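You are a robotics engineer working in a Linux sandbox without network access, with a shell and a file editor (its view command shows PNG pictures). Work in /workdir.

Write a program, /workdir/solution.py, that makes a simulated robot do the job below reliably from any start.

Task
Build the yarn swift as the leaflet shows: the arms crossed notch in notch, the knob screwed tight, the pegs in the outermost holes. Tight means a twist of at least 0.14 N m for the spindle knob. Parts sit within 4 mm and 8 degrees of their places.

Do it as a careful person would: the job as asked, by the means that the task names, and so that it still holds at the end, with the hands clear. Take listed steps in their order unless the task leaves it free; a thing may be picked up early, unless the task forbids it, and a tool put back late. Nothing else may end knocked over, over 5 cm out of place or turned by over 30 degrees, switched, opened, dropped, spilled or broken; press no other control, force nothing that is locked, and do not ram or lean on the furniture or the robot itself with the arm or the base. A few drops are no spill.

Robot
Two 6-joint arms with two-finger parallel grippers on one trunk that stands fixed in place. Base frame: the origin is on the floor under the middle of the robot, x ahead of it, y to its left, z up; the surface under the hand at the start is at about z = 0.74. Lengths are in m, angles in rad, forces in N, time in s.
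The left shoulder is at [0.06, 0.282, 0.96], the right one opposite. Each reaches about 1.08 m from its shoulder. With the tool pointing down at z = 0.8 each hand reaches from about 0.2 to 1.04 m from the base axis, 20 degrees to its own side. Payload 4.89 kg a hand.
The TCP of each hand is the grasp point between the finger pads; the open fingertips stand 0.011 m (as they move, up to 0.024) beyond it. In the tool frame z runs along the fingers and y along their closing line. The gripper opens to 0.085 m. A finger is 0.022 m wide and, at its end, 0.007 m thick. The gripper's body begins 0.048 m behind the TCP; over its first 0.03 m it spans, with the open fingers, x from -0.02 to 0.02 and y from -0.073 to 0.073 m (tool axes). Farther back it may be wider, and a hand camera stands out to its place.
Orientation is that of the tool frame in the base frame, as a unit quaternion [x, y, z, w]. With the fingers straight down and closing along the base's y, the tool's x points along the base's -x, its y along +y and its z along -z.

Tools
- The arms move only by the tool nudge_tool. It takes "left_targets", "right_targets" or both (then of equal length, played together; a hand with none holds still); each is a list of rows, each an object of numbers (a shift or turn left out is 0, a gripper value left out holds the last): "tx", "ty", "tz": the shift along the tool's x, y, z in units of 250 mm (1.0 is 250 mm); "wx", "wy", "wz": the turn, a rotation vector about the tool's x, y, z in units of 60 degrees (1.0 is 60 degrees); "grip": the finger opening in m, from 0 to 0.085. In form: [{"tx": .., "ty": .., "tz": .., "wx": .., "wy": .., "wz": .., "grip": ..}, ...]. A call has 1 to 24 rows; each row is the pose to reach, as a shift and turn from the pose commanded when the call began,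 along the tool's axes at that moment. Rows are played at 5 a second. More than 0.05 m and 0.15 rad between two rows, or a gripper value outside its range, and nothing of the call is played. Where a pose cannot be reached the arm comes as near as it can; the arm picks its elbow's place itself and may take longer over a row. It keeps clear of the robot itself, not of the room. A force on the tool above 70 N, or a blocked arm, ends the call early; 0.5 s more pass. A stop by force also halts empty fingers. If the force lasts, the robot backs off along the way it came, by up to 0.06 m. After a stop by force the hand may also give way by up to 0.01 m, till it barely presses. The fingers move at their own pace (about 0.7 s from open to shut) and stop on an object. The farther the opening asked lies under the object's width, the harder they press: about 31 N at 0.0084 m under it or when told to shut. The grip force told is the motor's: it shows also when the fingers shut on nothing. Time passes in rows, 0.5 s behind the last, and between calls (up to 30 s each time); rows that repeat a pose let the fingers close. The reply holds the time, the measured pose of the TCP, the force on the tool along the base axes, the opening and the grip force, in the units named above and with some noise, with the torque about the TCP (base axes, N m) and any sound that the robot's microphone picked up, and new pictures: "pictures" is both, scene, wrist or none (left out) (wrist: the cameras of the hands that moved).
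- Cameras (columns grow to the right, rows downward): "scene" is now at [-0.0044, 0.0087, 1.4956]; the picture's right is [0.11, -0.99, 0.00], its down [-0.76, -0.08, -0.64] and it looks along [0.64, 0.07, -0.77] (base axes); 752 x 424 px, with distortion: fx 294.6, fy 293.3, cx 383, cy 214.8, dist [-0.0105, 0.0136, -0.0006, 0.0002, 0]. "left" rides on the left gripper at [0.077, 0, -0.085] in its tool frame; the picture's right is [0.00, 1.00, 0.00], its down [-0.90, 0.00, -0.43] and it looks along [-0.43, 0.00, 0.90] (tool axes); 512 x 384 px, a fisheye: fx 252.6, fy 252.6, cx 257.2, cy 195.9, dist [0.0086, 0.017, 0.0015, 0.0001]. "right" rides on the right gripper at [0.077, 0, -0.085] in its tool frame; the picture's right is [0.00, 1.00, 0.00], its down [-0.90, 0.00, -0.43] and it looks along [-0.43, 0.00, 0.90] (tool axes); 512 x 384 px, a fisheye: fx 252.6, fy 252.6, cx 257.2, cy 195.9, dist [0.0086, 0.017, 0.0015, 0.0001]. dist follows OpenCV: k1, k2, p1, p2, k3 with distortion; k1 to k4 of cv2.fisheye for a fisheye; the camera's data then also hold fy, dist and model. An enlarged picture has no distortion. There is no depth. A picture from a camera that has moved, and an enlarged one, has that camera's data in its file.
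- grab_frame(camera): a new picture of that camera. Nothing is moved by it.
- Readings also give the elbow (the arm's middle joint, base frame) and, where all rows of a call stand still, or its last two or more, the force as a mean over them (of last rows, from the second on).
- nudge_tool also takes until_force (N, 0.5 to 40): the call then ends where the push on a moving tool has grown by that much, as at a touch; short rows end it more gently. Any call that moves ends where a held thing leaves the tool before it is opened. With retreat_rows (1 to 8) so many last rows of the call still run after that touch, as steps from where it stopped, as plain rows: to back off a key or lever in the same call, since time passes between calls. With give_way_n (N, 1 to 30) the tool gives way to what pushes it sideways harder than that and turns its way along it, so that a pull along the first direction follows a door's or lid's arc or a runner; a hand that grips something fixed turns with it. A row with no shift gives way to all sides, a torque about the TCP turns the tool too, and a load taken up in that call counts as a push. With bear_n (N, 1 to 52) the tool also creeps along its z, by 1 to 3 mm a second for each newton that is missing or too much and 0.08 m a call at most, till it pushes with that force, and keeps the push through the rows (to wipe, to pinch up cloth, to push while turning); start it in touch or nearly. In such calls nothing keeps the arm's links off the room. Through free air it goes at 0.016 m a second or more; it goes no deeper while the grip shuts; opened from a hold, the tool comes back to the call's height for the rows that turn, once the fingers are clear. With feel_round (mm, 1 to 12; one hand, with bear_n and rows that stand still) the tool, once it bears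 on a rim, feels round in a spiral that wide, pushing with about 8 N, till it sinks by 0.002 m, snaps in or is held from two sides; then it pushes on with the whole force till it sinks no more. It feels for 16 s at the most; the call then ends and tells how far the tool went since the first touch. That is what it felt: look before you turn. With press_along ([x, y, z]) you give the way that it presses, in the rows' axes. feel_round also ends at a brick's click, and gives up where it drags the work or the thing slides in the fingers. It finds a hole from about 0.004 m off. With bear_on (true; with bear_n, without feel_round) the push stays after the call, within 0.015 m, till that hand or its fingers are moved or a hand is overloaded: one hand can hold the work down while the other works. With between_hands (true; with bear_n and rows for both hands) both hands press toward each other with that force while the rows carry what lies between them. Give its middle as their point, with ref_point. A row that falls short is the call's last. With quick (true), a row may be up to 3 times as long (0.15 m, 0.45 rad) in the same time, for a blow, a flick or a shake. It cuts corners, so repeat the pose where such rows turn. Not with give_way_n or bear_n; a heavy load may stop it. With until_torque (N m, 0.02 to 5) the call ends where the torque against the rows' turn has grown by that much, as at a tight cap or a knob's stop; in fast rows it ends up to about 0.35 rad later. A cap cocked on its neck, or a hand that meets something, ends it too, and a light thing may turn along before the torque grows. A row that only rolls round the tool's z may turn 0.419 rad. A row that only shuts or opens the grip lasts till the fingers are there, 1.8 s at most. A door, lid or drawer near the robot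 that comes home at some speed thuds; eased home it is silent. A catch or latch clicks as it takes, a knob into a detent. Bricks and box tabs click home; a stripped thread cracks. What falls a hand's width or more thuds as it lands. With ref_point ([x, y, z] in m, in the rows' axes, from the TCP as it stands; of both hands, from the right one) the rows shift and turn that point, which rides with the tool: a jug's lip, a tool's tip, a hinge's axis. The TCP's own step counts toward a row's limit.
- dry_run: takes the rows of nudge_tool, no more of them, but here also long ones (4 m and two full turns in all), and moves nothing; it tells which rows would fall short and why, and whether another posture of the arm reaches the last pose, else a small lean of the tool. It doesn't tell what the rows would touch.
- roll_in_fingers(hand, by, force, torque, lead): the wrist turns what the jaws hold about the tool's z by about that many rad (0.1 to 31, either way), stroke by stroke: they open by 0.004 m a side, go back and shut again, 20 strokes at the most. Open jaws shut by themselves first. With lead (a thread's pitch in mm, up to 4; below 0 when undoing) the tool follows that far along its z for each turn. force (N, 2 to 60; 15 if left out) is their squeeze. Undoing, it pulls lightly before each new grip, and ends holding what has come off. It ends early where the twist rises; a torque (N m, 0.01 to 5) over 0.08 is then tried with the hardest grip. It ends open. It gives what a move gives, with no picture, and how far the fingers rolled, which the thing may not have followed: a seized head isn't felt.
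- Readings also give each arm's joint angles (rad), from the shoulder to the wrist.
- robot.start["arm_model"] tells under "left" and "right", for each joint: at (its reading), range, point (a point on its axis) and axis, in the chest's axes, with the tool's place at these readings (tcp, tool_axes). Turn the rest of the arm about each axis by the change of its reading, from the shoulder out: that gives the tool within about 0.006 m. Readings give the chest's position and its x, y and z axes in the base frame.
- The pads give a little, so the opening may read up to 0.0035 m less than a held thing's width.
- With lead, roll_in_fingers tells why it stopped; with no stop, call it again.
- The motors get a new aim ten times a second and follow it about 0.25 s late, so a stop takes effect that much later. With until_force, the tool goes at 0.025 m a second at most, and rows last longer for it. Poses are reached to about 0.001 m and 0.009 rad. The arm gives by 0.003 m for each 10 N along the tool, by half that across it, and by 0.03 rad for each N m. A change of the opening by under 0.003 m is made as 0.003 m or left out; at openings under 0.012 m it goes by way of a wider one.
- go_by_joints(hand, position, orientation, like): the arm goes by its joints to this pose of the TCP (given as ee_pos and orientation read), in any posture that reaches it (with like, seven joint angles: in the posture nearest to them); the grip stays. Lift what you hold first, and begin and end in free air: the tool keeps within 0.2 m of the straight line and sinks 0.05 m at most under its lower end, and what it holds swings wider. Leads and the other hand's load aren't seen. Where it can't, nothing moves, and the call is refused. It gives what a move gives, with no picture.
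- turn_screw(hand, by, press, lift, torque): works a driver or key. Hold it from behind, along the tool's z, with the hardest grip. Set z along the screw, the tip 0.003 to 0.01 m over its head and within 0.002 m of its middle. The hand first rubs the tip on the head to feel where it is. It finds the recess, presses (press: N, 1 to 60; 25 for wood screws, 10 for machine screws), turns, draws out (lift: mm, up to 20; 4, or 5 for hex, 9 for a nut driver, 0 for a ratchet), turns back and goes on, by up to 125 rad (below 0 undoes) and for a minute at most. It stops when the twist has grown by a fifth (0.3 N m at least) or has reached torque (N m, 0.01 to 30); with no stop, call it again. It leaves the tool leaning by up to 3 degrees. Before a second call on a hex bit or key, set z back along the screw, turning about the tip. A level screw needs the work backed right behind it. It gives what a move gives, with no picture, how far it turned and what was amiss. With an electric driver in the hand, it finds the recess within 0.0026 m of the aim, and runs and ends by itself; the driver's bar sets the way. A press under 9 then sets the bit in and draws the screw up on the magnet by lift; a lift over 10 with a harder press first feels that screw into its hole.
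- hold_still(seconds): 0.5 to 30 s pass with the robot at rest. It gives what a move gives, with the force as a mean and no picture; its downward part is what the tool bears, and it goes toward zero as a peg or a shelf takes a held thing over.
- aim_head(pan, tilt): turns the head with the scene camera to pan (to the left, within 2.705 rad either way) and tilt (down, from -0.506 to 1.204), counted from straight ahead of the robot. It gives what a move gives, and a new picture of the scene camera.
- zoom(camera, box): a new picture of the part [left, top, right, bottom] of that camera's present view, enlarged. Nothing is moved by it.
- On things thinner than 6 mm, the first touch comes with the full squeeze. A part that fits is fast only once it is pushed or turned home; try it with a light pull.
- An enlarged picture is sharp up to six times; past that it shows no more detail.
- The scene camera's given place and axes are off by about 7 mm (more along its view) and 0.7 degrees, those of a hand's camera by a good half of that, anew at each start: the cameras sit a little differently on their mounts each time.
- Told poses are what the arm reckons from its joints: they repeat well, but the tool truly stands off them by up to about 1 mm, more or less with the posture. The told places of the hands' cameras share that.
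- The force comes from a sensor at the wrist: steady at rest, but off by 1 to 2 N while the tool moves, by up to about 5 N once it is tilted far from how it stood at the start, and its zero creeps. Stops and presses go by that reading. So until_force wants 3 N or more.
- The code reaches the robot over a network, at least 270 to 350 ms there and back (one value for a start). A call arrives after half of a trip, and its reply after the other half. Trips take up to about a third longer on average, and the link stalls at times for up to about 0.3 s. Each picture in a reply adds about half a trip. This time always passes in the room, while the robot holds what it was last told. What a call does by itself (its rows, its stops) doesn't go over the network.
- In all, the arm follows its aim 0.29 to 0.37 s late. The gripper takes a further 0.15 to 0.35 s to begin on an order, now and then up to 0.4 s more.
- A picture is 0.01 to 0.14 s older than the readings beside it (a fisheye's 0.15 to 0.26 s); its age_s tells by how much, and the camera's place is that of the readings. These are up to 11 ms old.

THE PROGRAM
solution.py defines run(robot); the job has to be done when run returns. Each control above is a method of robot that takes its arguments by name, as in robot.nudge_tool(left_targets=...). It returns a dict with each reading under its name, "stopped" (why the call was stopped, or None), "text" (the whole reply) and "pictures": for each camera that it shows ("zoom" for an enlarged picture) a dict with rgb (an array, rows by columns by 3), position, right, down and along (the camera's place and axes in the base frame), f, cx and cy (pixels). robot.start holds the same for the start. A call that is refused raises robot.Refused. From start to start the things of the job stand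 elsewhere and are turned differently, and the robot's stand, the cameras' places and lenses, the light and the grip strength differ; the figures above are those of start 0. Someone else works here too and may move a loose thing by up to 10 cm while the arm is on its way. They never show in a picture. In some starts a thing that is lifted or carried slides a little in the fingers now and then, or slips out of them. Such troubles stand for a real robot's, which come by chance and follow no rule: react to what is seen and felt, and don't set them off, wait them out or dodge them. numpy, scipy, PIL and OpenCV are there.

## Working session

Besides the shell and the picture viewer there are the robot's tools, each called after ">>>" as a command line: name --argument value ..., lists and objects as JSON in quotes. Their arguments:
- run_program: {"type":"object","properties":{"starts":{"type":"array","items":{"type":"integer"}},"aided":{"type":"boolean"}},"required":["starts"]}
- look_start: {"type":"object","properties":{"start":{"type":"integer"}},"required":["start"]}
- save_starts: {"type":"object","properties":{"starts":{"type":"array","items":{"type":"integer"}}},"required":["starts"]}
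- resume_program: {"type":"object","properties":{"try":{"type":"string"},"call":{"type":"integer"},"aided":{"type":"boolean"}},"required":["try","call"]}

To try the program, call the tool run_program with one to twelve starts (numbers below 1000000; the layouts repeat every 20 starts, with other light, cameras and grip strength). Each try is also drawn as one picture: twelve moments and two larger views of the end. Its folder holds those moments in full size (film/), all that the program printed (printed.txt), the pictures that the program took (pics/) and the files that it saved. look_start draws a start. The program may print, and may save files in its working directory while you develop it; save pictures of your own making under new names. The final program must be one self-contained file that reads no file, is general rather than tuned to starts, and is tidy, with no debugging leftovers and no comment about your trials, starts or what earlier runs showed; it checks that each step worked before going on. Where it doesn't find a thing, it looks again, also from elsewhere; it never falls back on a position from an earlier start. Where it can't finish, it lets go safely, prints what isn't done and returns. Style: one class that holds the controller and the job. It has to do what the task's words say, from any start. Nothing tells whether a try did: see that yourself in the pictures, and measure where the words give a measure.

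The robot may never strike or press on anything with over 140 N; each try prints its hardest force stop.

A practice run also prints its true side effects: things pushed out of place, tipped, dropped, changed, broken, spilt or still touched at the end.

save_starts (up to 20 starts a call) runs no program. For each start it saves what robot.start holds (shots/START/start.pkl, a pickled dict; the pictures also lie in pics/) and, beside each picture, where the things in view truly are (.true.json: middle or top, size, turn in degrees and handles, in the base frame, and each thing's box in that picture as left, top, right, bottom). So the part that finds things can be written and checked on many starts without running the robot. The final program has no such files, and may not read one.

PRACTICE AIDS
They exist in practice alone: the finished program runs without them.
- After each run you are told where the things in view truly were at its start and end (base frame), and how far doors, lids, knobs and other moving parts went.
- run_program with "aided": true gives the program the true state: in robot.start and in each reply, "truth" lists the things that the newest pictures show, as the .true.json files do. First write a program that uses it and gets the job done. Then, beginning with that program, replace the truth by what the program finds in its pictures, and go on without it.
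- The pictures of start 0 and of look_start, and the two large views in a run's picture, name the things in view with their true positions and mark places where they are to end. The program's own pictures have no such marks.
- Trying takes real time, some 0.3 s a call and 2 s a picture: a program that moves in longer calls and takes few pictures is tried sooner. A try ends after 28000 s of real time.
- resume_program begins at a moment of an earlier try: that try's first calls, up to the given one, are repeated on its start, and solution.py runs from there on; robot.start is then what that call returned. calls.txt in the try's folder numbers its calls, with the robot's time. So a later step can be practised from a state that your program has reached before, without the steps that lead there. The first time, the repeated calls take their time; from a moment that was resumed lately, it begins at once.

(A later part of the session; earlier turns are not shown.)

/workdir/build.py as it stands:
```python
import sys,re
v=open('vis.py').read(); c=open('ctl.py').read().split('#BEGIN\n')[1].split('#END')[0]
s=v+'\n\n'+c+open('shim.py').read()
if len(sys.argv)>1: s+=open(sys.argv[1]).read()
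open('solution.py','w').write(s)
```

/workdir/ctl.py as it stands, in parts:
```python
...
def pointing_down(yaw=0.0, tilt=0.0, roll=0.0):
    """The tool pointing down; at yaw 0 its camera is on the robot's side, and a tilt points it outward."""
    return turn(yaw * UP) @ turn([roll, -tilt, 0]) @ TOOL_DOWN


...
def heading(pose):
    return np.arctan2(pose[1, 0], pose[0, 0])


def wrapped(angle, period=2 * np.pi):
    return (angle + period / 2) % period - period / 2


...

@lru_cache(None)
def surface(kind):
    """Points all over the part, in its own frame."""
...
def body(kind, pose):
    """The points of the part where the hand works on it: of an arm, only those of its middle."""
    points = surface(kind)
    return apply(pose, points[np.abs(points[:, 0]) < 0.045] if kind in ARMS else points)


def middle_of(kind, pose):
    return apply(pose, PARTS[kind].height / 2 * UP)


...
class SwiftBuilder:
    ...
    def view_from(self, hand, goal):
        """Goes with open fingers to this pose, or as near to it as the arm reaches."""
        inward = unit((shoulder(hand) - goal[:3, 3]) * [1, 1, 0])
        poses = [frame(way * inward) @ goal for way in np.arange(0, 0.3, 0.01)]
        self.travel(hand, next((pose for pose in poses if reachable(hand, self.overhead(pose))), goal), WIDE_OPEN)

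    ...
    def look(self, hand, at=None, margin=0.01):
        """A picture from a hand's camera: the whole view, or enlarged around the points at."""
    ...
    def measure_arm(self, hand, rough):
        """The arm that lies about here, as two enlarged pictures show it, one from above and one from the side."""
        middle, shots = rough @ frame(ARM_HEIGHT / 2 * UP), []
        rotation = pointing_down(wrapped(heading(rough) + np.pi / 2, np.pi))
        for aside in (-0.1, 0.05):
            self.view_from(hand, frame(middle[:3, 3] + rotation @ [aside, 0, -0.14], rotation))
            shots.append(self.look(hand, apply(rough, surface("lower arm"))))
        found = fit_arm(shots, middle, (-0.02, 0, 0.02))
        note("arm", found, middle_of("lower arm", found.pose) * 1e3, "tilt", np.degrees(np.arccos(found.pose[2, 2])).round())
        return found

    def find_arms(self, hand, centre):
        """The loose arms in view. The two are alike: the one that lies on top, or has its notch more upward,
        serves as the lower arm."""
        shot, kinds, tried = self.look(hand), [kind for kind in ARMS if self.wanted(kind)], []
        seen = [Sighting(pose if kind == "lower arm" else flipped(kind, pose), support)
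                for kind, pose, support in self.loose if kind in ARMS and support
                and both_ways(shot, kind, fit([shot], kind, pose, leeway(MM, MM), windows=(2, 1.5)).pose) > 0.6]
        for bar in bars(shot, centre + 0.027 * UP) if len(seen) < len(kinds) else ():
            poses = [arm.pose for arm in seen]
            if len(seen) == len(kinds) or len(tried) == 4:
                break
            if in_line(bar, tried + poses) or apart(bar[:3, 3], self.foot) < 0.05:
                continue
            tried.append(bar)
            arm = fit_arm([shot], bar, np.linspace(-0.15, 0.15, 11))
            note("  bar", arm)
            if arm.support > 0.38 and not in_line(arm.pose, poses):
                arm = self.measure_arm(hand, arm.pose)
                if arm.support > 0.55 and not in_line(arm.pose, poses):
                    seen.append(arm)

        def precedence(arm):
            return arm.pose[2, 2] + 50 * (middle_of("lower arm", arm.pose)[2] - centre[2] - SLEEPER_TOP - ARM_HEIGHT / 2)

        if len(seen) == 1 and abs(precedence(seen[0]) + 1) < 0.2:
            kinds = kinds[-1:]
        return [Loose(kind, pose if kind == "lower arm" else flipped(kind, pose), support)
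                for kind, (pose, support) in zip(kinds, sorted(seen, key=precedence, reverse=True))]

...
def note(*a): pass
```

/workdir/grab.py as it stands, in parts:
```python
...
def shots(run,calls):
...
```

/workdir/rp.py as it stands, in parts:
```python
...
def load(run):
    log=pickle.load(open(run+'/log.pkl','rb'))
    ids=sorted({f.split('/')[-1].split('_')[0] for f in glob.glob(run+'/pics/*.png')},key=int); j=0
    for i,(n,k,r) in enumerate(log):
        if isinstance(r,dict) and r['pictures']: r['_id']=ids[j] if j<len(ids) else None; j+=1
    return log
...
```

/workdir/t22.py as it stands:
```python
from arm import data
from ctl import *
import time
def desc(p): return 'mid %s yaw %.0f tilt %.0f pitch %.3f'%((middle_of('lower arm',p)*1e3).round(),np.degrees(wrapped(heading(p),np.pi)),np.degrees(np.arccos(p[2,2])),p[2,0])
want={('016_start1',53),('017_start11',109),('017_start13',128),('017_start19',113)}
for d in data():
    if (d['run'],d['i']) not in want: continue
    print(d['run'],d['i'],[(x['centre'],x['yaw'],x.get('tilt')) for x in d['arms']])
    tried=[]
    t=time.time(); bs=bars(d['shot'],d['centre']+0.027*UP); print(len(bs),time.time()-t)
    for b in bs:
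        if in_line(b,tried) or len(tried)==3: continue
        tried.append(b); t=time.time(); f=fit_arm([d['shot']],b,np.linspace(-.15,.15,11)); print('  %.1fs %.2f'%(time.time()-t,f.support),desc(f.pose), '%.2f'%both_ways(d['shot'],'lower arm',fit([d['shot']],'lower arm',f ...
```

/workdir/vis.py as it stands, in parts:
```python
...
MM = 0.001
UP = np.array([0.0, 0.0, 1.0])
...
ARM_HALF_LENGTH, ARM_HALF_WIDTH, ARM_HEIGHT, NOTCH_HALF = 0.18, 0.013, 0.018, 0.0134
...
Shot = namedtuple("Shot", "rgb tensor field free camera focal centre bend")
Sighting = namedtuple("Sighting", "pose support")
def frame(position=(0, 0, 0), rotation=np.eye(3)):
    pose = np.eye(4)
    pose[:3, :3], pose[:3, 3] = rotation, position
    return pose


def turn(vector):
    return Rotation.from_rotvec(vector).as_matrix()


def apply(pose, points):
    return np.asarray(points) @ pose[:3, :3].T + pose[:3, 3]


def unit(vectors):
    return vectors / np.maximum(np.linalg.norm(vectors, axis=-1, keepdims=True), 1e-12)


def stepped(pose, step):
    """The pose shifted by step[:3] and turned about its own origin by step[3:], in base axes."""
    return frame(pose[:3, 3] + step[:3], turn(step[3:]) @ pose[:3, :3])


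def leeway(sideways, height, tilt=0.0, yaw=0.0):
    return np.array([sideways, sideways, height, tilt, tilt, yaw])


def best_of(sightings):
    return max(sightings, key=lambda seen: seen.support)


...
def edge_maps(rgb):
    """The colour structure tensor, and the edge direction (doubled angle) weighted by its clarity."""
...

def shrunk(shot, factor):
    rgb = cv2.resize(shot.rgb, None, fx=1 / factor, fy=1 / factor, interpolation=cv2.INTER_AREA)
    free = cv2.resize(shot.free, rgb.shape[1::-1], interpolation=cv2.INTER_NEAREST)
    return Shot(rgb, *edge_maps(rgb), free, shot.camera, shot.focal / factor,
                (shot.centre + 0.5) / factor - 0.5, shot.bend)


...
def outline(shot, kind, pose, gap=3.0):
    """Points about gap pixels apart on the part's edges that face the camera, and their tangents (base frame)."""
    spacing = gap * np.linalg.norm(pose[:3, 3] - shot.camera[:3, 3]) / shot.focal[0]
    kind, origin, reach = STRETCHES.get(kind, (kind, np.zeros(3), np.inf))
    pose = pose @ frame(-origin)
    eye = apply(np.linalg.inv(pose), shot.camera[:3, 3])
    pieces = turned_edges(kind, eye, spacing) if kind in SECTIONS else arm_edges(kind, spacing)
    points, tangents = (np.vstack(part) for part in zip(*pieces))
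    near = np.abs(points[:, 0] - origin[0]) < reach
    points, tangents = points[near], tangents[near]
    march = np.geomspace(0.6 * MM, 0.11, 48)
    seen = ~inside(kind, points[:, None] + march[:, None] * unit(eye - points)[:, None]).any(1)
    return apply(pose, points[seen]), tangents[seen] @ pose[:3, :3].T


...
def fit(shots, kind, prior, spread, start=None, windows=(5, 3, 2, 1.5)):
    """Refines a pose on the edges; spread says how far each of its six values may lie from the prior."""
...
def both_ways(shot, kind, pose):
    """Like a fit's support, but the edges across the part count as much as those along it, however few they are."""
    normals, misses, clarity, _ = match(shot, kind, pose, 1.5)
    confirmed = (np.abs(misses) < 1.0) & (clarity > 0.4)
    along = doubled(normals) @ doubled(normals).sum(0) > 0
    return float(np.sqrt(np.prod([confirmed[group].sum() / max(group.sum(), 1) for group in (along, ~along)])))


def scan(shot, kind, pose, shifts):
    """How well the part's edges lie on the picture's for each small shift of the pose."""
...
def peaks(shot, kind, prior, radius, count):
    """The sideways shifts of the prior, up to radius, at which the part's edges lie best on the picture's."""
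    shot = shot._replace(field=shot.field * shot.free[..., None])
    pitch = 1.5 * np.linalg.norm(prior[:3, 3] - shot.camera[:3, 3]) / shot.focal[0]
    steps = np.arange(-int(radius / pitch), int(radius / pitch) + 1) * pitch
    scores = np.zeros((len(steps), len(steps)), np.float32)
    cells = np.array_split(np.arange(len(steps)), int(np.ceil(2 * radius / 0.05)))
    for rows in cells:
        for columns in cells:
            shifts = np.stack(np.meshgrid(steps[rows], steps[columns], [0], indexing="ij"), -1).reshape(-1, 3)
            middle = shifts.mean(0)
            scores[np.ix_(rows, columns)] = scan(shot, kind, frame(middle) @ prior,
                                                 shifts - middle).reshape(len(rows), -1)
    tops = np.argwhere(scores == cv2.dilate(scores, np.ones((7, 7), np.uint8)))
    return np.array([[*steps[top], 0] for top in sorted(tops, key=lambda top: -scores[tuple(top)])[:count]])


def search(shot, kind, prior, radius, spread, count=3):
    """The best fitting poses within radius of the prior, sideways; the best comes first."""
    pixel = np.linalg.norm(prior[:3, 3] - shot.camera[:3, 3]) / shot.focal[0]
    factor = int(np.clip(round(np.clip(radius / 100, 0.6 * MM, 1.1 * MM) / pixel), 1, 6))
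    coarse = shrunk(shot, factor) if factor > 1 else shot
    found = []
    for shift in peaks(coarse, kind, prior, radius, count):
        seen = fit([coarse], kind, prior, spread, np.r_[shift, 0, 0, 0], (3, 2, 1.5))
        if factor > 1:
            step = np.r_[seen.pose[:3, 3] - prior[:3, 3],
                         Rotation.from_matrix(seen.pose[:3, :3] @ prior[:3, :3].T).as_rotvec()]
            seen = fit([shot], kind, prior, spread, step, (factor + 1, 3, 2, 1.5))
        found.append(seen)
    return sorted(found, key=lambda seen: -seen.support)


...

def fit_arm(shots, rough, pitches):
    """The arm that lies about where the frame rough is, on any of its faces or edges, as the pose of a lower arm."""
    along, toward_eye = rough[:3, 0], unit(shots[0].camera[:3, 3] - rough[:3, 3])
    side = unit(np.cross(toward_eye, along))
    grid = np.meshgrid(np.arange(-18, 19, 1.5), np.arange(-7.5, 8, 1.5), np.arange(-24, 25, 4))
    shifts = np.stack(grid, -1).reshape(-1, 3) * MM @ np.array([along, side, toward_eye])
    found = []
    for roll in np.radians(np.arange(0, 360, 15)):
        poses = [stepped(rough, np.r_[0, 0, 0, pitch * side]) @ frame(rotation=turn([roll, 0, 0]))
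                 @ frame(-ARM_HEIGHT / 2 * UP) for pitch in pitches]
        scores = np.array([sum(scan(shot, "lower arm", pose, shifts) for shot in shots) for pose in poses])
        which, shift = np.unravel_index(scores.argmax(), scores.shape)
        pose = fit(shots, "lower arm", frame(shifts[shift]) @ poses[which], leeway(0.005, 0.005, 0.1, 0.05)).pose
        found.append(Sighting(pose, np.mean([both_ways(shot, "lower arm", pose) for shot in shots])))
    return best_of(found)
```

```bash
cd /workdir && python3 - <<'E'
s=open('vis.py').read()
a=s.index('def fit_arm')
s=s[:a]+'''def fit_arm(shots, rough):
    """The arm whose middle is near the level frame rough, on any of its faces or edges, as the pose of a lower arm."""
    along, toward_eye = rough[:3, 0], unit(shots[0].camera[:3, 3] - rough[:3, 3])
    side = unit(np.cross(toward_eye, along))
    grid = np.meshgrid(np.arange(-18, 19, 1.5), np.arange(-7.5, 8, 1.5), np.arange(-24, 25, 4))
    shifts = np.stack(grid, -1).reshape(-1, 3) * MM @ np.array([along, side, toward_eye])
    coarse, found = [shrunk(shot, rough, 1.3 * MM) for shot in shots], []
    for roll in np.radians(np.arange(0, 360, 15)):
        rolled = frame(rotation=turn([roll, 0, 0])) @ frame(-ARM_HEIGHT / 2 * UP)
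        poses = [stepped(rough, np.r_[0, 0, 0, pitch * side]) @ rolled for pitch in np.linspace(-0.15, 0.15, 11)]
        scores = np.array([sum(scan(shot, "lower arm", pose, shifts) for shot in coarse) for pose in poses])
        which, shift = np.unravel_index(scores.argmax(), scores.shape)
        pose = frame(shifts[shift]) @ poses[which]
        for pictures in (coarse, shots):
            pose = fit(pictures, "lower arm", pose, leeway(0.005, 0.005, 0.1, 0.05), windows=(3, 2, 1.5)).pose
        found.append(Sighting(pose, np.mean([both_ways(shot, "lower arm", pose) for shot in shots])))
    return best_of(found)
'''
i=s.index('def shrunk'); j=s.index('@lru_cache(None)\ndef section_mask')
s=s[:i]+'''def pixel_size(shot, pose):
    return np.linalg.norm(pose[:3, 3] - shot.camera[:3, 3]) / shot.focal[0]


def shrunk(shot, pose, size):
    """The picture, made smaller if need be so that a pixel at the pose is about this size."""
    factor = int(np.clip(round(size / pixel_size(shot, pose)), 1, 6))
    if factor == 1:
        return shot
    rgb = cv2.resize(shot.rgb, None, fx=1 / factor, fy=1 / factor, interpolation=cv2.INTER_AREA)
    free = cv2.resize(shot.free, rgb.shape[1::-1], interpolation=cv2.INTER_NEAREST)
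    return Shot(rgb, *edge_maps(rgb), free, shot.camera, shot.focal / factor,
                (shot.centre + 0.5) / factor - 0.5, shot.bend)


'''+s[j:]
def rep(a,b):
    global s
    assert s.count(a)==1,a
    s=s.replace(a,b)
rep("spacing = gap * np.linalg.norm(pose[:3, 3] - shot.camera[:3, 3]) / shot.focal[0]","spacing = gap * pixel_size(shot, pose)")
rep("pitch = 1.5 * np.linalg.norm(prior[:3, 3] - shot.camera[:3, 3]) / shot.focal[0]","pitch = 1.5 * pixel_size(shot, prior)")
rep('''    pixel = np.linalg.norm(prior[:3, 3] - shot.camera[:3, 3]) / shot.focal[0]
    factor = int(np.clip(round(np.clip(radius / 100, 0.6 * MM, 1.1 * MM) / pixel), 1, 6))
    coarse = shrunk(shot, factor) if factor > 1 else shot
    found = []
''','''    coarse = shrunk(shot, prior, np.clip(radius / 100, 0.6 * MM, 1.1 * MM))
    factor, found = round(shot.focal[0] / coarse.focal[0]), []
''')
open('vis.py','w').write(s)
c=open('ctl.py').read()
i=c.index('        middle, shots = rough @ frame'); j=c.index('        note("arm", found')
c=c[:i]+'''        middle, shots = middle_of("lower arm", rough), []
        rotation = pointing_down(wrapped(heading(rough) + np.pi / 2, np.pi))
        for aside in (-0.1, 0.05):
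            self.view_from(hand, frame(middle + rotation @ [aside, 0, -0.14], rotation))
            shots.append(self.look(hand, apply(rough, surface("lower arm"))))
            self.look(hand, body("lower arm", rough), 0.015)
        found = fit_arm(shots, frame(middle, turn(heading(rough) * UP)))
'''+c[j:]
c=c.replace("fit_arm([shot], bar, np.linspace(-0.15, 0.15, 11))","fit_arm([shot], bar)")
open('ctl.py','w').write(c)
E
sed -i 's/,np.linspace(-.15,.15,11))/)/' t22.py; python3 t22.py | head -8; python3 build.py stress2.py; python3 -c "import ast;ast.parse(open('solution.py').read())"
```

```text
016_start1 53 [([0.361, -0.012, 0.762], -94.0, 0), ([0.41, -0.016, 0.762], -94.0, 180)]
63 1.122617483139038
  3.0s 0.96 mid [360. -13. 762.] yaw 86 tilt 175 pitch 0.001 0.96
  3.0s 0.94 mid [412. -16. 761.] yaw 86 tilt 164 pitch -0.002 0.94
  3.0s 0.41 mid [359. -14. 742.] yaw 90 tilt 77 pitch -0.035 0.42
017_start11 109 [([0.352, 0.089, 0.751], -104.0, 166), ([0.46, 0.088, 0.762], -90.0, 180)]
47 1.092287302017212
  2.9s 0.73 mid [459.  85. 762.] yaw -90 tilt 178 pitch 0.007 0.73
```

>>> run_program --starts '[6,12,19,14]' --aided true

```text
start 6: the program ran to its end; ended at 697 s after 305 calls; force stops 0; side effects: none; picture: runs/018_start6/film.png
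truly, at the start (base frame, m): swift foot middle [0.66, -0.062, 0.797], turned -90.0 degrees; spindle column middle [0.501, 0.262, 0.767], turned -90.0 degrees; thrust ring middle [0.502, 0.362, 0.749], turned -90.0 degrees; nylon collar middle [0.538, -0.386, 0.749], turned 14.0 degrees; swift arm middle [0.462, -0.057, 0.762], turned -91.0 degrees; swift arm middle [0.512, -0.058, 0.762], turned -91.0 degrees; swift peg middle [0.592, 0.357, 0.791], turned -90.0 degrees; yarn roller middle [0.672, 0.357, 0.772], turned -90.0 degrees; swift peg middle [0.591, 0.267, 0.791], turned -90.0 degrees; yarn roller middle [0.671, 0.267, 0.772], turned -90.0 degrees; swift peg middle [0.6, -0.347, 0.791], turned -90.0 degrees; yarn roller middle [0.509, -0.321, 0.772], turned -129.0 degrees; swift peg middle [0.6, -0.437, 0.791], turned -90.0 degrees; yarn roller middle [0.654, -0.4, 0.772], turned -54.0 degrees; spindle knob middle [0.535, -0.489, 0.757], turned -140.0 degrees; spindle parts tray middle [0.592, 0.312, 0.751], turned -90.0 degrees
truly, at the end (base frame, m): swift foot middle [0.66, -0.062, 0.797], turned -90.0 degrees; spindle column middle [0.66, -0.062, 0.784], turned -119.0 degrees; thrust ring middle [0.66, -0.062, 0.811], turned -119.0 degrees; nylon collar middle [0.538, -0.386, 0.749], turned 14.0 degrees; swift arm middle [0.66, -0.062, 0.824], turned -90.0 degrees; swift arm middle [0.659, -0.062, 0.824], turned -179.0 degrees; swift peg middle [0.592, 0.357, 0.791], turned -90.0 degrees; yarn roller middle [0.672, 0.357, 0.772], turned -90.0 degrees; swift peg middle [0.591, 0.267, 0.791], turned -90.0 degrees; yarn roller middle [0.671, 0.267, 0.772], turned -90.0 degrees; swift peg middle [0.6, -0.347, 0.791], turned -90.0 degrees; yarn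 roller middle [0.509, -0.321, 0.772], turned -129.0 degrees; swift peg middle [0.6, -0.437, 0.791], turned -90.0 degrees; yarn roller middle [0.654, -0.4, 0.772], turned -54.0 degrees; spindle knob middle [0.535, -0.489, 0.757], turned -140.0 degrees; spindle parts tray middle [0.592, 0.312, 0.751], turned -90.0 degrees
12.66] h -89.9 s 0.80> [-0.27  0.18  0.69]
#242   checked collar 0.44 <[522.23 -59.   745.43] ax [-0.  0.] h -0.0 s 0.30>
#243 grasp upper arm yaw 88.0 tilt 0.0 [26.    3.89] [True, True] 12.0
#246 pick upper arm <[517.91 -59.09 753.68] ax [63.13 -1.66] h 87.9 s 0.82> [0.64 0.56 0.34]
#249 gripped 0.0258 [-1.8, 0.1, 0.3] [ 0.09  0.11  0.05 -0.49 -0.87 -0.95]
#250 DROP upper arm [530.5  -23.9  850.49]
Trouble with the upper arm: the upper arm has left the fingers
#252 TROUBLE
#255   rival <[659.72 -62.74 740.52] ax [ 0. -0.] h -0.0 s 0.66> <[659.69 -62.78 740.52] ax [ 0. -0.] h -0.0 s 0.66>
#255 foot <[659.72 -62.74 740.52] ax [ 0. -0.] h -0.0 s 0.66>
#255 cross <[659.4  -62.65 815.66] ax [ 0. -0.] h -89.8 s 0.93>
#258   checked collar 0.49 <[484.11 -59.81 745.47] ax [-0.  0.] h -0.0 s 0.34>
#259   bar <[482.32 -59.57 772.09] ax [-3.44  1.56] h 85.0 s 0.89>
#265 arm <[483.   -58.81 753.17] ax [-13.03   2.16] h 85.0 s 0.92> [482.88 -58.79 762.17] tilt 1.0
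#265 grasp upper arm yaw 85.0 tilt 0.0 [26.    3.89] [True, True] 12.0
#268 pick upper arm <[483.23 -58.74 771.42] ax [12.57 -1.67] h 85.0 s 0.75> [0.47 0.02 0.25]
#271 gripped 0.0258 [-1.1, 0.7, -0.4] [-0.29  0.44  0.13 -5.79 -5.12 -1.48]
#275 in hand upper arm <[ 600.38   -0.49 1077.88] ax [ 5.37 -5.  ] h -116.0 s 0.85> change [ 0.18  0.03  0.37 14.13  6.75 -2.76] open 0.0258
#276 grasp upper arm yaw 63.0 tilt 0.0 [18.    3.89] [True, True] 12.0
#281 gripped 0.018 [-0.6, 0.1, 0.8] [ 0.23  0.61 -0.1   0.85  1.76 -2.3 ]
#287 in hand upper arm <[ 592.5    -3.74 1068.72] ax [893.86 446.23] h -63.5 s 0.80> change [ 0.67  0.51  0.75 42.79 -0.21 -5.82] open 0.018
#288 grasp upper arm yaw -63.0 tilt 0.0 [26.    3.89] [True, True] 12.0
#293 gripped 0.0265 [0.1, 0.4, 0.5] [-0.19  0.04  0.17  1.15  4.56 -0.01]
#299 in hand upper arm <[659.91 -30.8  873.33] ax [-1.64  0.59] h 0.5 s 0.89> change [-0.64  0.18 -0.96 -4.18 -3.44  0.25] open 0.0265
#299 target tip <[660.73 -62.09 854.56] ax [-0. -0.] h 0.0 s 0.80> [0.15 0.01 0.01]
#299 lower <[660.24 -62.26 815.78] ax [ 1.03 -2.81] h -89.7 s 0.89>
#301 inserted -0.08708246921085294 [-1.4, 0.8, 0.8] [695.99 -62.44 841.83]
#301 inserted -0.08708246921085294 [-1.4, 0.8, 0.8] [695.99 -62.44 841.83]
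#301 inserted -0.08708246921085294 [-1.4, 0.8, 0.8] [695.99 -62.44 841.83]
#301 inserted -0.08708246921085294 [-1.4, 0.8, 0.8] [695.99 -62.44 841.83]
#304 sits upper arm <[659.9  -62.59 816.19] ax [ 1.55 -2.47] h 0.6 s 0.78> [-0.68 -0.49  0.64]
The swift is built.
real 957 cpu 111

start 12: the program ran to its end; ended at 664 s after 318 calls; force stops 0; side effects: none; picture: runs/018_start12/film.png
truly, at the start (base frame, m): swift foot middle [0.61, -0.012, 0.797], turned -90.0 degrees; spindle column middle [0.49, 0.298, 0.767], turned -86.0 degrees; thrust ring middle [0.484, 0.398, 0.749], turned -86.0 degrees; nylon collar middle [0.428, -0.275, 0.749], turned 115.0 degrees; swift arm middle [0.417, -0.01, 0.762], turned -92.0 degrees; swift arm middle [0.467, -0.012, 0.762], turned -92.0 degrees; swift peg middle [0.574, 0.399, 0.791], turned -86.0 degrees; yarn roller middle [0.654, 0.404, 0.772], turned -86.0 degrees; swift peg middle [0.579, 0.309, 0.791], turned -86.0 degrees; yarn roller middle [0.659, 0.314, 0.772], turned -86.0 degrees; swift peg middle [0.55, -0.297, 0.791], turned -90.0 degrees; yarn roller middle [0.622, -0.32, 0.772], turned -177.0 degrees; swift peg middle [0.55, -0.387, 0.791], turned -90.0 degrees; yarn roller middle [0.664, -0.397, 0.772], turned 59.0 degrees; spindle knob middle [0.577, -0.435, 0.757], turned -142.0 degrees; spindle parts tray middle [0.577, 0.354, 0.751], turned -86.0 degrees
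truly, at the end (base frame, m): swift foot middle [0.61, -0.012, 0.797], turned -90.0 degrees; spindle column middle [0.61, -0.013, 0.784], turned -113.0 degrees; thrust ring middle [0.61, -0.012, 0.811], turned -113.0 degrees; nylon collar middle [0.428, -0.275, 0.749], turned 115.0 degrees; swift arm middle [0.61, -0.013, 0.824], turned 90.0 degrees; swift arm middle [0.61, -0.012, 0.824], turned 1.0 degrees; swift peg middle [0.574, 0.399, 0.791], turned -86.0 degrees; yarn roller middle [0.654, 0.404, 0.772], turned -86.0 degrees; swift peg middle [0.579, 0.309, 0.791], turned -86.0 degrees; yarn roller middle [0.659, 0.314, 0.772], turned -86.0 degrees; swift peg middle [0.55, -0.297, 0.791], turned -90.0 degrees; yarn roller middle [0.622, -0.32, 0.772], turned -177.0 degrees; swift peg middle [0.55, -0.387, 0.791], turned -90.0 degrees; yarn roller middle [0.664, -0.397, 0.772], turned 59.0 degrees; spindle knob middle [0.577, -0.435, 0.757], turned -142.0 degrees; spindle parts tray middle [0.577, 0.354, 0.751], turned -86.0 degrees
.7   1.03 -1.32  1.58]
#257 DROP upper arm [516.62 -77.14 854.31]
Trouble with the upper arm: the upper arm has left the fingers
#259 TROUBLE
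#262   rival <[608.66 -11.83 739.83] ax [ 0. -0.] h -0.0 s 0.54> <[608.63 -11.85 739.84] ax [ 0. -0.] h -0.0 s 0.53>
#262 foot <[608.66 -11.83 739.83] ax [ 0. -0.] h -0.0 s 0.54>
#262 cross <[608.67 -12.34 815.03] ax [ 0. -0.] h -89.8 s 0.88>
#265   bar <[509.57  -8.97 758.49] ax [238.04 -16.89] h 88.1 s 0.88>
#273 arm <[510.79  -9.71 757.9 ] ax [-39.95   4.04] h 88.3 s 0.91> [510.43  -9.67 748.91] tilt 178.0
#273 grasp upper arm yaw -92.0 tilt 0.0 [26.   14.28] [True, True] 1.7
#276 pick upper arm <[510.62  -9.16 739.73] ax [39.98 -4.01] h 88.2 s 0.92> [ 0.55  0.48 -0.18]
#278 touched 3.289965743329515
#280 gripped 0.026 [-0.5, -0.2, 0.5] [-0.45 -0.16 -4.49 -3.33 -3.45 -5.27]
#281 DROP upper arm [519.59 -79.53 844.16]
Trouble with the upper arm: the upper arm has left the fingers
#283 TROUBLE
#286   rival <[608.8  -11.75 739.84] ax [ 0. -0.] h -0.0 s 0.53> <[608.78 -11.77 739.84] ax [ 0. -0.] h -0.0 s 0.53>
#286 foot <[608.8  -11.75 739.84] ax [ 0. -0.] h -0.0 s 0.53>
#286 cross <[608.73 -12.39 815.11] ax [ 0. -0.] h -89.8 s 0.90>
#289   checked peg 0.44 <[418.89 -77.89 744.77] ax [-0.  0.] h 0.0 s 0.12>
#290   checked peg 0.44 <[412.98 -78.29 744.57] ax [-0. -0.] h 0.0 s 0.16>
#291   bar <[510.13  -7.23 758.64] ax [229.62  -8.64] h 87.5 s 0.89>
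#299 arm <[511.12  -6.43 758.2 ] ax [2.52 1.79] h 87.5 s 0.87> [511.14  -6.41 749.2 ] tilt 180.0
#299 grasp upper arm yaw -92.0 tilt 0.0 [26.   14.28] [True, True] 2.1
#302 pick upper arm <[511.78  -6.24 739.77] ax [-2.53 -1.77] h 87.5 s 0.95> [ 0.62  0.15 -0.43]
#304 touched 5.031570530707463
#306 gripped 0.026 [-0.4, -0.6, 0.1] [-0.27 -0.52 -6.03  2.57  3.78 -3.53]
#309 in hand upper arm <[608.83  18.81 872.21] ax [18.04 -5.16] h 179.8 s 0.97> change [  0.54  -0.04  -1.22  -5.53 -12.56  -5.04] open 0.026
#309 target tip <[609.6  -11.78 853.87] ax [-0. -0.] h 0.0 s 0.65> [ 0.18 -0.33  0.01]
#309 lower <[609.4  -12.39 815.  ] ax [ 0.17 -1.43] h -89.8 s 0.77>
#311 inserted -1.4371656163308932 [0.7, 0.3, 2.7] [679.94 -10.58 851.85]
#311 inserted -1.4371656163308932 [0.7, 0.3, 2.7] [679.94 -10.58 851.85]
#311 inserted -1.4371656163308932 [0.7, 0.3, 2.7] [679.94 -10.58 851.85]
#311 inserted -1.4371656163308932 [0.7, 0.3, 2.7] [679.94 -10.58 851.85]
#316 sits upper arm <[609.28 -11.74 814.77] ax [10.51 -2.38] h 0.9 s 0.75> [-0.14 -0.29 -0.09]
The swift is built.
real 919 cpu 114

start 19: the program ran to its end; ended at 365 s after 160 calls; force stops 0; side effects: sw arm0 on the floor; picture: runs/018_start19/film.png
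truly, at the start (base frame, m): 
truly, at the end (base frame, m): swift foot middle [0.66, -0.062, 0.797], turned -90.0 degrees; spindle column middle [0.661, -0.062, 0.784], turned -111.0 degrees; thrust ring middle [0.661, -0.062, 0.811], turned -111.0 degrees; nylon collar middle [0.478, -0.388, 0.749], turned -136.0 degrees; swift arm middle [0.264, 0.117, 0.042], turned -111.0 degrees; swift arm middle [0.502, -0.066, 0.762], turned -89.0 degrees; swift peg middle [0.601, 0.361, 0.791], turned -83.0 degrees; yarn roller middle [0.681, 0.371, 0.772], turned -83.0 degrees; swift peg middle [0.612, 0.272, 0.791], turned -83.0 degrees; yarn roller middle [0.692, 0.282, 0.772], turned -83.0 degrees; swift peg middle [0.6, -0.347, 0.791], turned -90.0 degrees; yarn roller middle [0.667, -0.377, 0.772], turned -24.0 degrees; swift peg middle [0.6, -0.437, 0.791], turned -90.0 degrees; yarn roller middle [0.645, -0.442, 0.772], turned 123.0 degrees; spindle knob middle [0.512, -0.323, 0.757], turned 38.0 degrees; spindle parts tray middle [0.607, 0.317, 0.751], turned -83.0 degrees
0.19777593964132034 [-1.9, 0.5, 5.8] [660.73 -62.25 829.58]
#97 inserted 0.19777593964132034 [-1.9, 0.5, 5.8] [660.73 -62.25 829.58]
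#97 inserted 0.19777593964132034 [-1.9, 0.5, 5.8] [660.73 -62.25 829.58]
#100 sits ring <[660.52 -62.08 806.82] ax [-3.73  2.36] h -90.0 s 0.72> [ 0.63 -0.23  0.2 ]
#103   checked collar 0.62 <[507.74 -65.06 745.61] ax [0. 0.] h -0.0 s 0.32>
#104 grasp lower arm yaw -89.0 tilt 0.0 [26.    3.89] [True, True] 3.0
#107 pick lower arm <[452.19 -66.14 752.66] ax [-0.62 -0.87] h 90.6 s 0.84> [ 0.78  0.12 -0.4 ]
#110 gripped 0.026 [0.7, 0.2, 1.0] [-0.29  0.49  0.32  0.61  1.96 -0.95]
#111 DROP lower arm [ 469.89 -101.36  860.72]
#112 TEXT nudge_tool heard: thud
Trouble with the lower arm: the lower arm has left the fingers
#113 TROUBLE
#116 foot <[659.29 -62.04 739.58] ax [ 0. -0.] h -0.0 s 0.82>
#119   checked collar 0.48 <[507.11 -63.05 745.63] ax [-0.  0.] h -0.0 s 0.31>
#120   bar <[443.28 -53.66 749.55] ax [986.29   6.31] h 89.2 s 0.61>
#126 arm <[442.84 -55.44 726.87] ax [998.7    7.78] h 90.8 s 0.24> [451.83 -55.37 726.42] tilt 93.0
#126   bar <[493.42 -84.89 784.73] ax [244.39 102.41] h 99.1 s 0.25>
#126   bar <[491.1  -55.48 757.65] ax [-966.39  -10.5 ] h 88.7 s 0.68>
#126   bar <[ 597.38 -310.47  748.92] ax [-859.99   91.02] h 88.1 s 0.35>
#129   checked collar 0.58 <[506.09 -65.46 746.1 ] ax [-0.  0.] h -0.0 s 0.29>
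#130   bar <[462.   -70.76 745.41] ax [-990.9    -6.08] h 91.1 s 0.64>
#139 arm <[447.51 -70.73 748.41] ax [-7.57 85.43] h 90.6 s 0.19> [447.44 -69.97 739.45] tilt 175.0
#139   bar <[489.26 -67.17 738.98] ax [954.2  134.59] h 96.0 s 0.29>
#139   bar <[491.99 -76.89 751.53] ax [-974.74  -10.09] h 92.4 s 0.67>
#139   bar <[501.52 -66.85 751.99] ax [261.96  58.04] h 102.7 s 0.25>
#144   bar <[ 607.57 -322.14  792.55] ax [-968.95   42.19] h 85.4 s 0.58>
#150 arm <[ 612.43 -326.32  766.98] ax [-950.94   72.69] h 85.9 s 0.32> [ 603.87 -325.66  764.27] tilt 107.0
#150   bar <[ 517.81 -238.19  774.51] ax [-997.03  -11.8 ] h 90.5 s 0.54>
#156 arm <[ 517.02 -232.56  762.56] ax [-997.32  -12.37] h 90.9 s 0.36> [ 508.04 -232.67  763.21] tilt 86.0
#156   bar <[ 616.94 -333.81  751.43] ax [-937.71  238.43] h 77.5 s 0.27>
#156   bar <[ 507.46 -315.74  789.73] ax [973.29 229.39] h 103.2 s 0.17>
#159   bar <[ 776.79 -109.52  758.65] ax [-41.71 968.95] h 0.5 s 0.30>
#159   bar <[777.05 -90.37 747.72] ax [-137.67 -989.79] h 171.9 s 0.21>
Stopped: no loose lower arm is to be seen. Not done: lower arm, upper arm.
real 578 cpu 111

start 14: the program ran to its end; ended at 473 s after 226 calls; force stops 0; side effects: none; picture: runs/018_start14/film.png
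truly, at the start (base frame, m): swift foot middle [0.61, 0.088, 0.797], turned -90.0 degrees; spindle column middle [0.465, 0.395, 0.767], turned -89.0 degrees; thrust ring middle [0.462, 0.495, 0.749], turned -89.0 degrees; nylon collar middle [0.475, -0.161, 0.749], turned -104.0 degrees; swift arm middle [0.41, 0.088, 0.762], turned -90.0 degrees; swift arm middle [0.46, 0.088, 0.762], turned -90.0 degrees; swift peg middle [0.552, 0.492, 0.791], turned -89.0 degrees; yarn roller middle [0.632, 0.494, 0.772], turned -89.0 degrees; swift peg middle [0.555, 0.402, 0.791], turned -89.0 degrees; yarn roller middle [0.635, 0.404, 0.772], turned -89.0 degrees; swift peg middle [0.55, -0.197, 0.791], turned -90.0 degrees; yarn roller middle [0.448, -0.278, 0.772], turned -161.0 degrees; swift peg middle [0.55, -0.287, 0.791], turned -90.0 degrees; yarn roller middle [0.68, -0.294, 0.772], turned 171.0 degrees; spindle knob middle [0.466, -0.337, 0.757], turned -141.0 degrees; spindle parts tray middle [0.554, 0.447, 0.751], turned -89.0 degrees
truly, at the end (base frame, m): swift foot middle [0.61, 0.088, 0.797], turned -90.0 degrees; spindle column middle [0.611, 0.088, 0.784], turned -108.0 degrees; thrust ring middle [0.611, 0.088, 0.811], turned -107.0 degrees; nylon collar middle [0.475, -0.161, 0.749], turned -104.0 degrees; swift arm middle [0.61, 0.088, 0.824], turned -90.0 degrees; swift arm middle [0.61, 0.088, 0.824], turned 180.0 degrees; swift peg middle [0.552, 0.492, 0.791], turned -89.0 degrees; yarn roller middle [0.632, 0.494, 0.772], turned -89.0 degrees; swift peg middle [0.555, 0.402, 0.791], turned -89.0 degrees; yarn roller middle [0.635, 0.404, 0.772], turned -89.0 degrees; swift peg middle [0.55, -0.197, 0.791], turned -90.0 degrees; yarn roller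 middle [0.448, -0.278, 0.772], turned -161.0 degrees; swift peg middle [0.55, -0.287, 0.791], turned -90.0 degrees; yarn roller middle [0.68, -0.294, 0.772], turned 171.0 degrees; spindle knob middle [0.466, -0.337, 0.757], turned -141.0 degrees; spindle parts tray middle [0.554, 0.447, 0.751], turned -89.0 degrees
6808519 [-1.1, -0.3, 0.9] [610.18  53.54 841.03]
#165 inserted 0.04364970646808519 [-1.1, -0.3, 0.9] [610.18  53.54 841.03]
#165 inserted 0.04364970646808519 [-1.1, -0.3, 0.9] [610.18  53.54 841.03]
#168 sits lower arm <[610.29  88.21 814.92] ax [-1.18  7.68] h -89.9 s 0.74> [0.66 0.14 0.13]
#171   checked collar 0.52 <[464.06  87.12 745.01] ax [-0.  0.] h 0.0 s 0.29>
#172 grasp upper arm yaw -90.0 tilt 0.0 [26.    3.89] [True, True] 12.0
#175 pick upper arm <[460.25  87.74 752.61] ax [40.83  1.68] h 89.6 s 0.97> [ 0.21 -0.07 -0.01]
#178 gripped 0.026 [-0.8, -0.5, -0.2] [ 0.15 -0.27 -0.39 -2.64  3.33  3.52]
#179 DROP upper arm [470.96  52.76 872.45]
#180 TEXT nudge_tool heard: thud
Trouble with the upper arm: the upper arm has left the fingers
#181 TROUBLE
#184   rival <[608.78  87.35 739.77] ax [ 0. -0.] h -0.0 s 0.68> <[608.75  87.33 739.77] ax [ 0. -0.] h -0.0 s 0.68>
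#184 foot <[608.78  87.35 739.77] ax [ 0. -0.] h -0.0 s 0.68>
#184 cross <[609.29  87.46 814.57] ax [0. 0.] h -89.9 s 0.89>
#187   checked peg 0.44 <[394.97   4.79 744.87] ax [-0. -0.] h 0.0 s 0.28>
#188   bar <[456.3   90.29 745.27] ax [ 967.27 -239.6 ] h 76.6 s 0.77>
#197 arm <[453.3   88.41 766.17] ax [ 970.2  -242.29] h 76.0 s 0.62> [462.03  86.23 766.2 ] tilt 90.0
#197 grasp upper arm yaw -104.0 tilt 0.0 [18.    3.89] [True, True] 12.0
#201 pick upper arm <[471.06  83.91 765.61] ax [-970.22  242.21] h 76.0 s 0.92> [ 0.3  -0.14 -0.63]
#204 gripped 0.0181 [-0.5, -0.4, 0.2] [-0.37 -0.1  -0.05  1.01  1.34 -2.08]
#208 in hand upper arm <[ 592.07    4.48 1067.48] ax [ 892.61 -450.79] h -116.8 s 0.91> change [-0.16  2.37  0.05  0.44 -2.89 26.26] open 0.0181
#209 grasp upper arm yaw -115.0 tilt 0.0 [26.    3.89] [True, True] 12.0
#215 gripped 0.026 [0.9, -1.4, 1.0] [-0.33 -0.11 -0.   -2.16 -2.92 -0.24]
#220 in hand upper arm <[610.01 117.71 873.11] ax [4.45 6.82] h -0.3 s 0.92> change [ 0.03 -0.16 -0.26 -1.58  8.85 -2.85] open 0.026
#220 target tip <[609.43  88.08 853.78] ax [-0. -0.] h -0.0 s 0.81> [-0.2   0.01 -0.01]
#220 lower <[609.79  87.8  814.78] ax [ 0.88 -0.79] h -90.0 s 0.88>
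#222 inserted 0.22434352216005315 [0.7, -0.6, 1.7] [644.5  88.2 841.3]
#222 inserted 0.22434352216005315 [0.7, -0.6, 1.7] [644.5  88.2 841.3]
#222 inserted 0.22434352216005315 [0.7, -0.6, 1.7] [644.5  88.2 841.3]
#222 inserted 0.22434352216005315 [0.7, -0.6, 1.7] [644.5  88.2 841.3]
#225 sits upper arm <[609.42  88.18 814.77] ax [3.06 0.61] h -0.4 s 0.80> [-0.21  0.11 -0.02]
The swift is built.
real 660 cpu 84
```

```bash
cd /workdir; for s in 6 12 14; do echo "== $s"; grep -E "DROP|Trouble|Stopped|built|shove|While| arm <.*tilt|bar <|touched|grasp .* arm" runs/018_start$s/printed.txt | cut -c1-150; done; python3 - <<'E'
import rp
log=rp.load('runs/018_start19')
for c in (116,118,120,129,130):
    print(c,[(x['centre'],x['yaw'],x.get('tilt')) for x in log[c][2].get('truth') or [] if x['name']=='swift arm'])
E
```

```text
== 6
#53   bar <[461.6  -57.35 772.25] ax [67.08 -3.97] h 88.9 s 0.87>
#59 arm <[462.42 -57.39 753.81] ax [-0.37 -1.55] h 88.9 s 0.90> [462.42 -57.41 762.81] tilt 0.0
#59   bar <[511.49 -57.96 771.81] ax [ 1.82 -6.82] h 88.8 s 0.76>
#65 arm <[512.43 -58.7  771.56] ax [3.81 1.85] h 88.9 s 0.89> [512.46 -58.68 762.56] tilt 180.0
#104 grasp lower arm yaw -91.0 tilt 0.0 [26.    3.89] [True, True] 3.0
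#111 DROP lower arm [471.84 -92.25 875.87]
Trouble with the lower arm: the lower arm has left the fingers
#121   bar <[472.52 -57.31 771.89] ax [137.71  -1.69] h 88.4 s 0.82>
#127 arm <[473.48 -56.06 753.38] ax [11.85  0.34] h 88.3 s 0.93> [473.59 -56.05 762.37] tilt 1.0
#127 grasp lower arm yaw -92.0 tilt 0.0 [26.    3.89] [True, False] 0.0
#132 touched 9.202393258593844
#136 shove [-1.    0.03  0.  ] [474.39 -55.64 786.33] [459.97 -99.19 772.01]
Trouble with the lower arm: the fingers met something beside the lower arm
#144   bar <[450.02 -55.69 754.48] ax [-62.29   2.93] h 88.4 s 0.87>
#150 arm <[449.95 -55.09 753.1 ] ax [14.61 -0.5 ] h 88.3 s 0.93> [450.08 -55.09 762.09] tilt 1.0
#150 grasp lower arm yaw -92.0 tilt 0.0 [26.    3.89] [True, True] 12.0
#157 DROP lower arm [470.58 -89.1  877.57]
Trouble with the lower arm: the lower arm has left the fingers
#166   bar <[482.8  -65.06 771.48] ax [179.87 -35.4 ] h 85.5 s 0.85>
#172 arm <[483.88 -66.2  771.53] ax [-0.37 -0.34] h 85.7 s 0.94> [483.88 -66.2  762.53] tilt 180.0
#172   bar <[517.09 -58.72 772.06] ax [ 29.33 -13.5 ] h 87.6 s 0.80>
#178 arm <[518.4  -59.69 771.3 ] ax [-63.19   1.77] h 87.9 s 0.85> [517.83 -59.67 762.32] tilt 176.0
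#178 grasp lower arm yaw -94.0 tilt 0.0 [26.    3.89] [True, False] 0.0
#183 touched 14.695133642088297
#187 shove [-1.    0.08  0.  ] [484.39 -65.14 795.63] [ 468.29 -108.73  771.67]
Trouble with the lower arm: the fingers met something beside the lower arm
#195   bar <[459.47 -66.1  772.03] ax [222.36 -10.33] h 85.7 s 0.84>
#201 arm <[460.79 -65.11 771.68] ax [ 4.49 -0.39] h 85.6 s 0.95> [460.83 -65.12 762.68] tilt 180.0
#201 grasp lower arm yaw -94.0 tilt 0.0 [26.    3.89] [True, True] 8.5
#211 grasp lower arm yaw 62.0 tilt 0.0 [18.    3.89] [True, True] 12.0
#223 grasp lower arm yaw -63.0 tilt 0.0 [26.    3.89] [True, True] 12.0
#243 grasp upper arm yaw 88.0 tilt 0.0 [26.    3.89] [True, True] 12.0
#250 DROP upper arm [530.5  -23.9  850.49]
Trouble with the upper arm: the upper arm has left the fingers
#259   bar <[482.32 -59.57 772.09] ax [-3.44  1.56] h 85.0 s 0.89>
#265 arm <[483.   -58.81 753.17] ax [-13.03   2.16] h 85.0 s 0.92> [482.88 -58.79 762.17] tilt 1.0
#265 grasp upper arm yaw 85.0 tilt 0.0 [26.    3.89] [True, True] 12.0
#276 grasp upper arm yaw 63.0 tilt 0.0 [18.    3.89] [True, True] 12.0
#288 grasp upper arm yaw -63.0 tilt 0.0 [26.    3.89] [True, True] 12.0
The swift is built.
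== 12
#56   bar <[416.69 -10.96 753.22] ax [-78.62   0.54] h 88.4 s 0.95>
#62 arm <[416.   -10.29 753.15] ax [ 7.84 -0.08] h 88.4 s 0.91> [416.07 -10.29 762.15] tilt 0.0
#62   bar <[465.   -12.45 770.71] ax [-0.86  1.91] h 88.5 s 0.88>
#68 arm <[465.96 -11.37 771.14] ax [-5.02 -1.38] h 88.4 s 0.88> [465.92 -11.39 762.15] tilt 180.0
#105 grasp lower arm yaw -92.0 tilt 0.0 [26.    3.89] [True, True] 2.8
#112 DROP lower arm [425.7  -44.62 888.29]
Trouble with the lower arm: the lower arm has left the fingers
#122   bar <[364.07 -15.98 741.03] ax [62.6  -8.14] h 84.6 s 0.92>
#130 arm <[365.43 -15.12 740.2 ] ax [24.91 -4.2 ] h 84.6 s 0.91> [365.65 -15.16 749.2 ] tilt 1.0
#130   bar <[470.88 -10.73 771.96] ax [43.54 -6.98] h 93.0 s 0.76>
#136 arm <[472.09 -10.93 771.16] ax [7.55 1.15] h 93.2 s 0.85> [472.15 -10.92 762.16] tilt 180.0
#136 grasp lower arm yaw -95.0 tilt 0.0 [26.    3.89] [True, True] 12.0
#143 DROP lower arm [419.42 -49.75 883.86]
Trouble with the lower arm: the lower arm has left the fingers
#152   bar <[442.7  -25.13 770.77] ax [222.46  12.23] h 94.1 s 0.79>
#158 arm <[443.47 -25.53 770.92] ax [-8.15  0.18] h 94.2 s 0.87> [443.4  -25.53 761.92] tilt 180.0
#158 grasp lower arm yaw -87.0 tilt 0.0 [26.    3.89] [True, False] 0.0
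#163 touched 15.008006291142074
#167 shove [ 1.    0.06 -0.  ] [474.44 -10.78 794.85] [484.88  34.21 771.05]
Trouble with the lower arm: the fingers met something beside the lower arm
#175   bar <[512.92  -7.55 757.54] ax [268.59 -23.06] h 87.2 s 0.84>
#183 arm <[513.42  -8.   758.2 ] ax [-1.73  1.29] h 87.4 s 0.84> [513.41  -7.99 749.2 ] tilt 180.0
#183 grasp lower arm yaw 94.0 tilt 0.0 [26.    3.89] [True, True] 12.0
#194 grasp lower arm yaw 62.0 tilt 0.0 [18.    3.89] [True, True] 12.0
#206 grasp lower arm yaw -63.0 tilt 0.0 [26.    3.89] [True, True] 12.0
#225 grasp upper arm yaw -93.0 tilt 0.0 [26.    7.78] [True, True] 8.5
#230 touched 7.488645120102944
Trouble with the upper arm: the fingers met something beside the upper arm
#237 grasp upper arm yaw 87.0 tilt 0.0 [26.    7.78] [True, True] 3.8
#242 touched 6.6742506670949275
Trouble with the upper arm: the fingers met something beside the upper arm
#249 grasp upper arm yaw -93.0 tilt 0.0 [26.   18.68] [True, True] 3.6
#254 touched 4.697403370060416
#257 DROP upper arm [516.62 -77.14 854.31]
Trouble with the upper arm: the upper arm has left the fingers
#265   bar <[509.57  -8.97 758.49] ax [238.04 -16.89] h 88.1 s 0.88>
#273 arm <[510.79  -9.71 757.9 ] ax [-39.95   4.04] h 88.3 s 0.91> [510.43  -9.67 748.91] tilt 178.0
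#273 grasp upper arm yaw -92.0 tilt 0.0 [26.   14.28] [True, True] 1.7
#278 touched 3.289965743329515
#281 DROP upper arm [519.59 -79.53 844.16]
Trouble with the upper arm: the upper arm has left the fingers
#291   bar <[510.13  -7.23 758.64] ax [229.62  -8.64] h 87.5 s 0.89>
#299 arm <[511.12  -6.43 758.2 ] ax [2.52 1.79] h 87.5 s 0.87> [511.14  -6.41 749.2 ] tilt 180.0
#299 grasp upper arm yaw -92.0 tilt 0.0 [26.   14.28] [True, True] 2.1
#304 touched 5.031570530707463
The swift is built.
== 14
#52   bar <[409.48  87.75 771.19] ax [20.53 -5.75] h 89.8 s 0.93>
#58 arm <[409.49  87.56 752.86] ax [1.55 0.94] h 89.7 s 0.85> [409.5   87.57 761.86] tilt 0.0
#58   bar <[459.17  86.52 768.9 ] ax [510.38   2.14] h 89.7 s 0.75>
#64 arm <[459.65  87.74 770.85] ax [-1.62 -1.05] h 89.7 s 0.88> [459.64  87.73 761.85] tilt 180.0
#102 grasp lower arm yaw -90.0 tilt 0.0 [26.    3.89] [True, True] 3.1
#109 DROP lower arm [419.76  53.19 855.57]
Trouble with the lower arm: the lower arm has left the fingers
#118   bar <[424.43  91.52 763.83] ax [-135.27  -56.23] h 73.2 s 0.81>
#124 arm <[428.11  91.19 764.83] ax [-309.73    2.04] h 73.1 s 0.84> [425.33  91.2  773.39] tilt 18.0
#124   bar <[428.81 116.4  741.58] ax [ 962.83 -137.5 ] h 80.0 s 0.34>
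#124   bar <[458.9   86.31 769.68] ax [277.16  10.49] h 90.3 s 0.60>
#130 arm <[460.78  87.84 770.61] ax [-40.84  -2.05] h 89.7 s 0.69> [460.41  87.82 761.61] tilt 178.0
#130 grasp lower arm yaw 73.0 tilt 0.0 [26.    3.89] [True, True] 5.1
#137 DROP lower arm [439.69 124.12 878.29]
Trouble with the lower arm: the lower arm has left the fingers
#148   bar <[401.89 112.6  774.53] ax [144.49 112.09] h 47.4 s 0.73>
#154 arm <[406.5  112.55 758.51] ax [-284.04   -3.64] h 47.4 s 0.88> [403.94 112.52 767.14] tilt 17.0
#154 grasp lower arm yaw -133.0 tilt 0.0 [26.    3.89] [True, True] 12.0
#172 grasp upper arm yaw -90.0 tilt 0.0 [26.    3.89] [True, True] 12.0
#179 DROP upper arm [470.96  52.76 872.45]
Trouble with the upper arm: the upper arm has left the fingers
#188   bar <[456.3   90.29 745.27] ax [ 967.27 -239.6 ] h 76.6 s 0.77>
#197 arm <[453.3   88.41 766.17] ax [ 970.2  -242.29] h 76.0 s 0.62> [462.03  86.23 766.2 ] tilt 90.0
#197 grasp upper arm yaw -104.0 tilt 0.0 [18.    3.89] [True, True] 12.0
#209 grasp upper arm yaw -115.0 tilt 0.0 [26.    3.89] [True, True] 12.0
The swift is built.
116 [([0.264, 0.117, 0.042], -111.0, 163), ([0.502, -0.066, 0.762], -89.0, 180)]
118 [([0.264, 0.117, 0.042], -111.0, 163), ([0.502, -0.066, 0.762], -89.0, 180)]
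120 [([0.264, 0.117, 0.042], -111.0, 163), ([0.502, -0.066, 0.762], -89.0, 180)]
129 [([0.264, 0.117, 0.042], -111.0, 163), ([0.502, -0.066, 0.762], -89.0, 180)]
130 [([0.264, 0.117, 0.042], -111.0, 163), ([0.502, -0.066, 0.762], -89.0, 180)]
```

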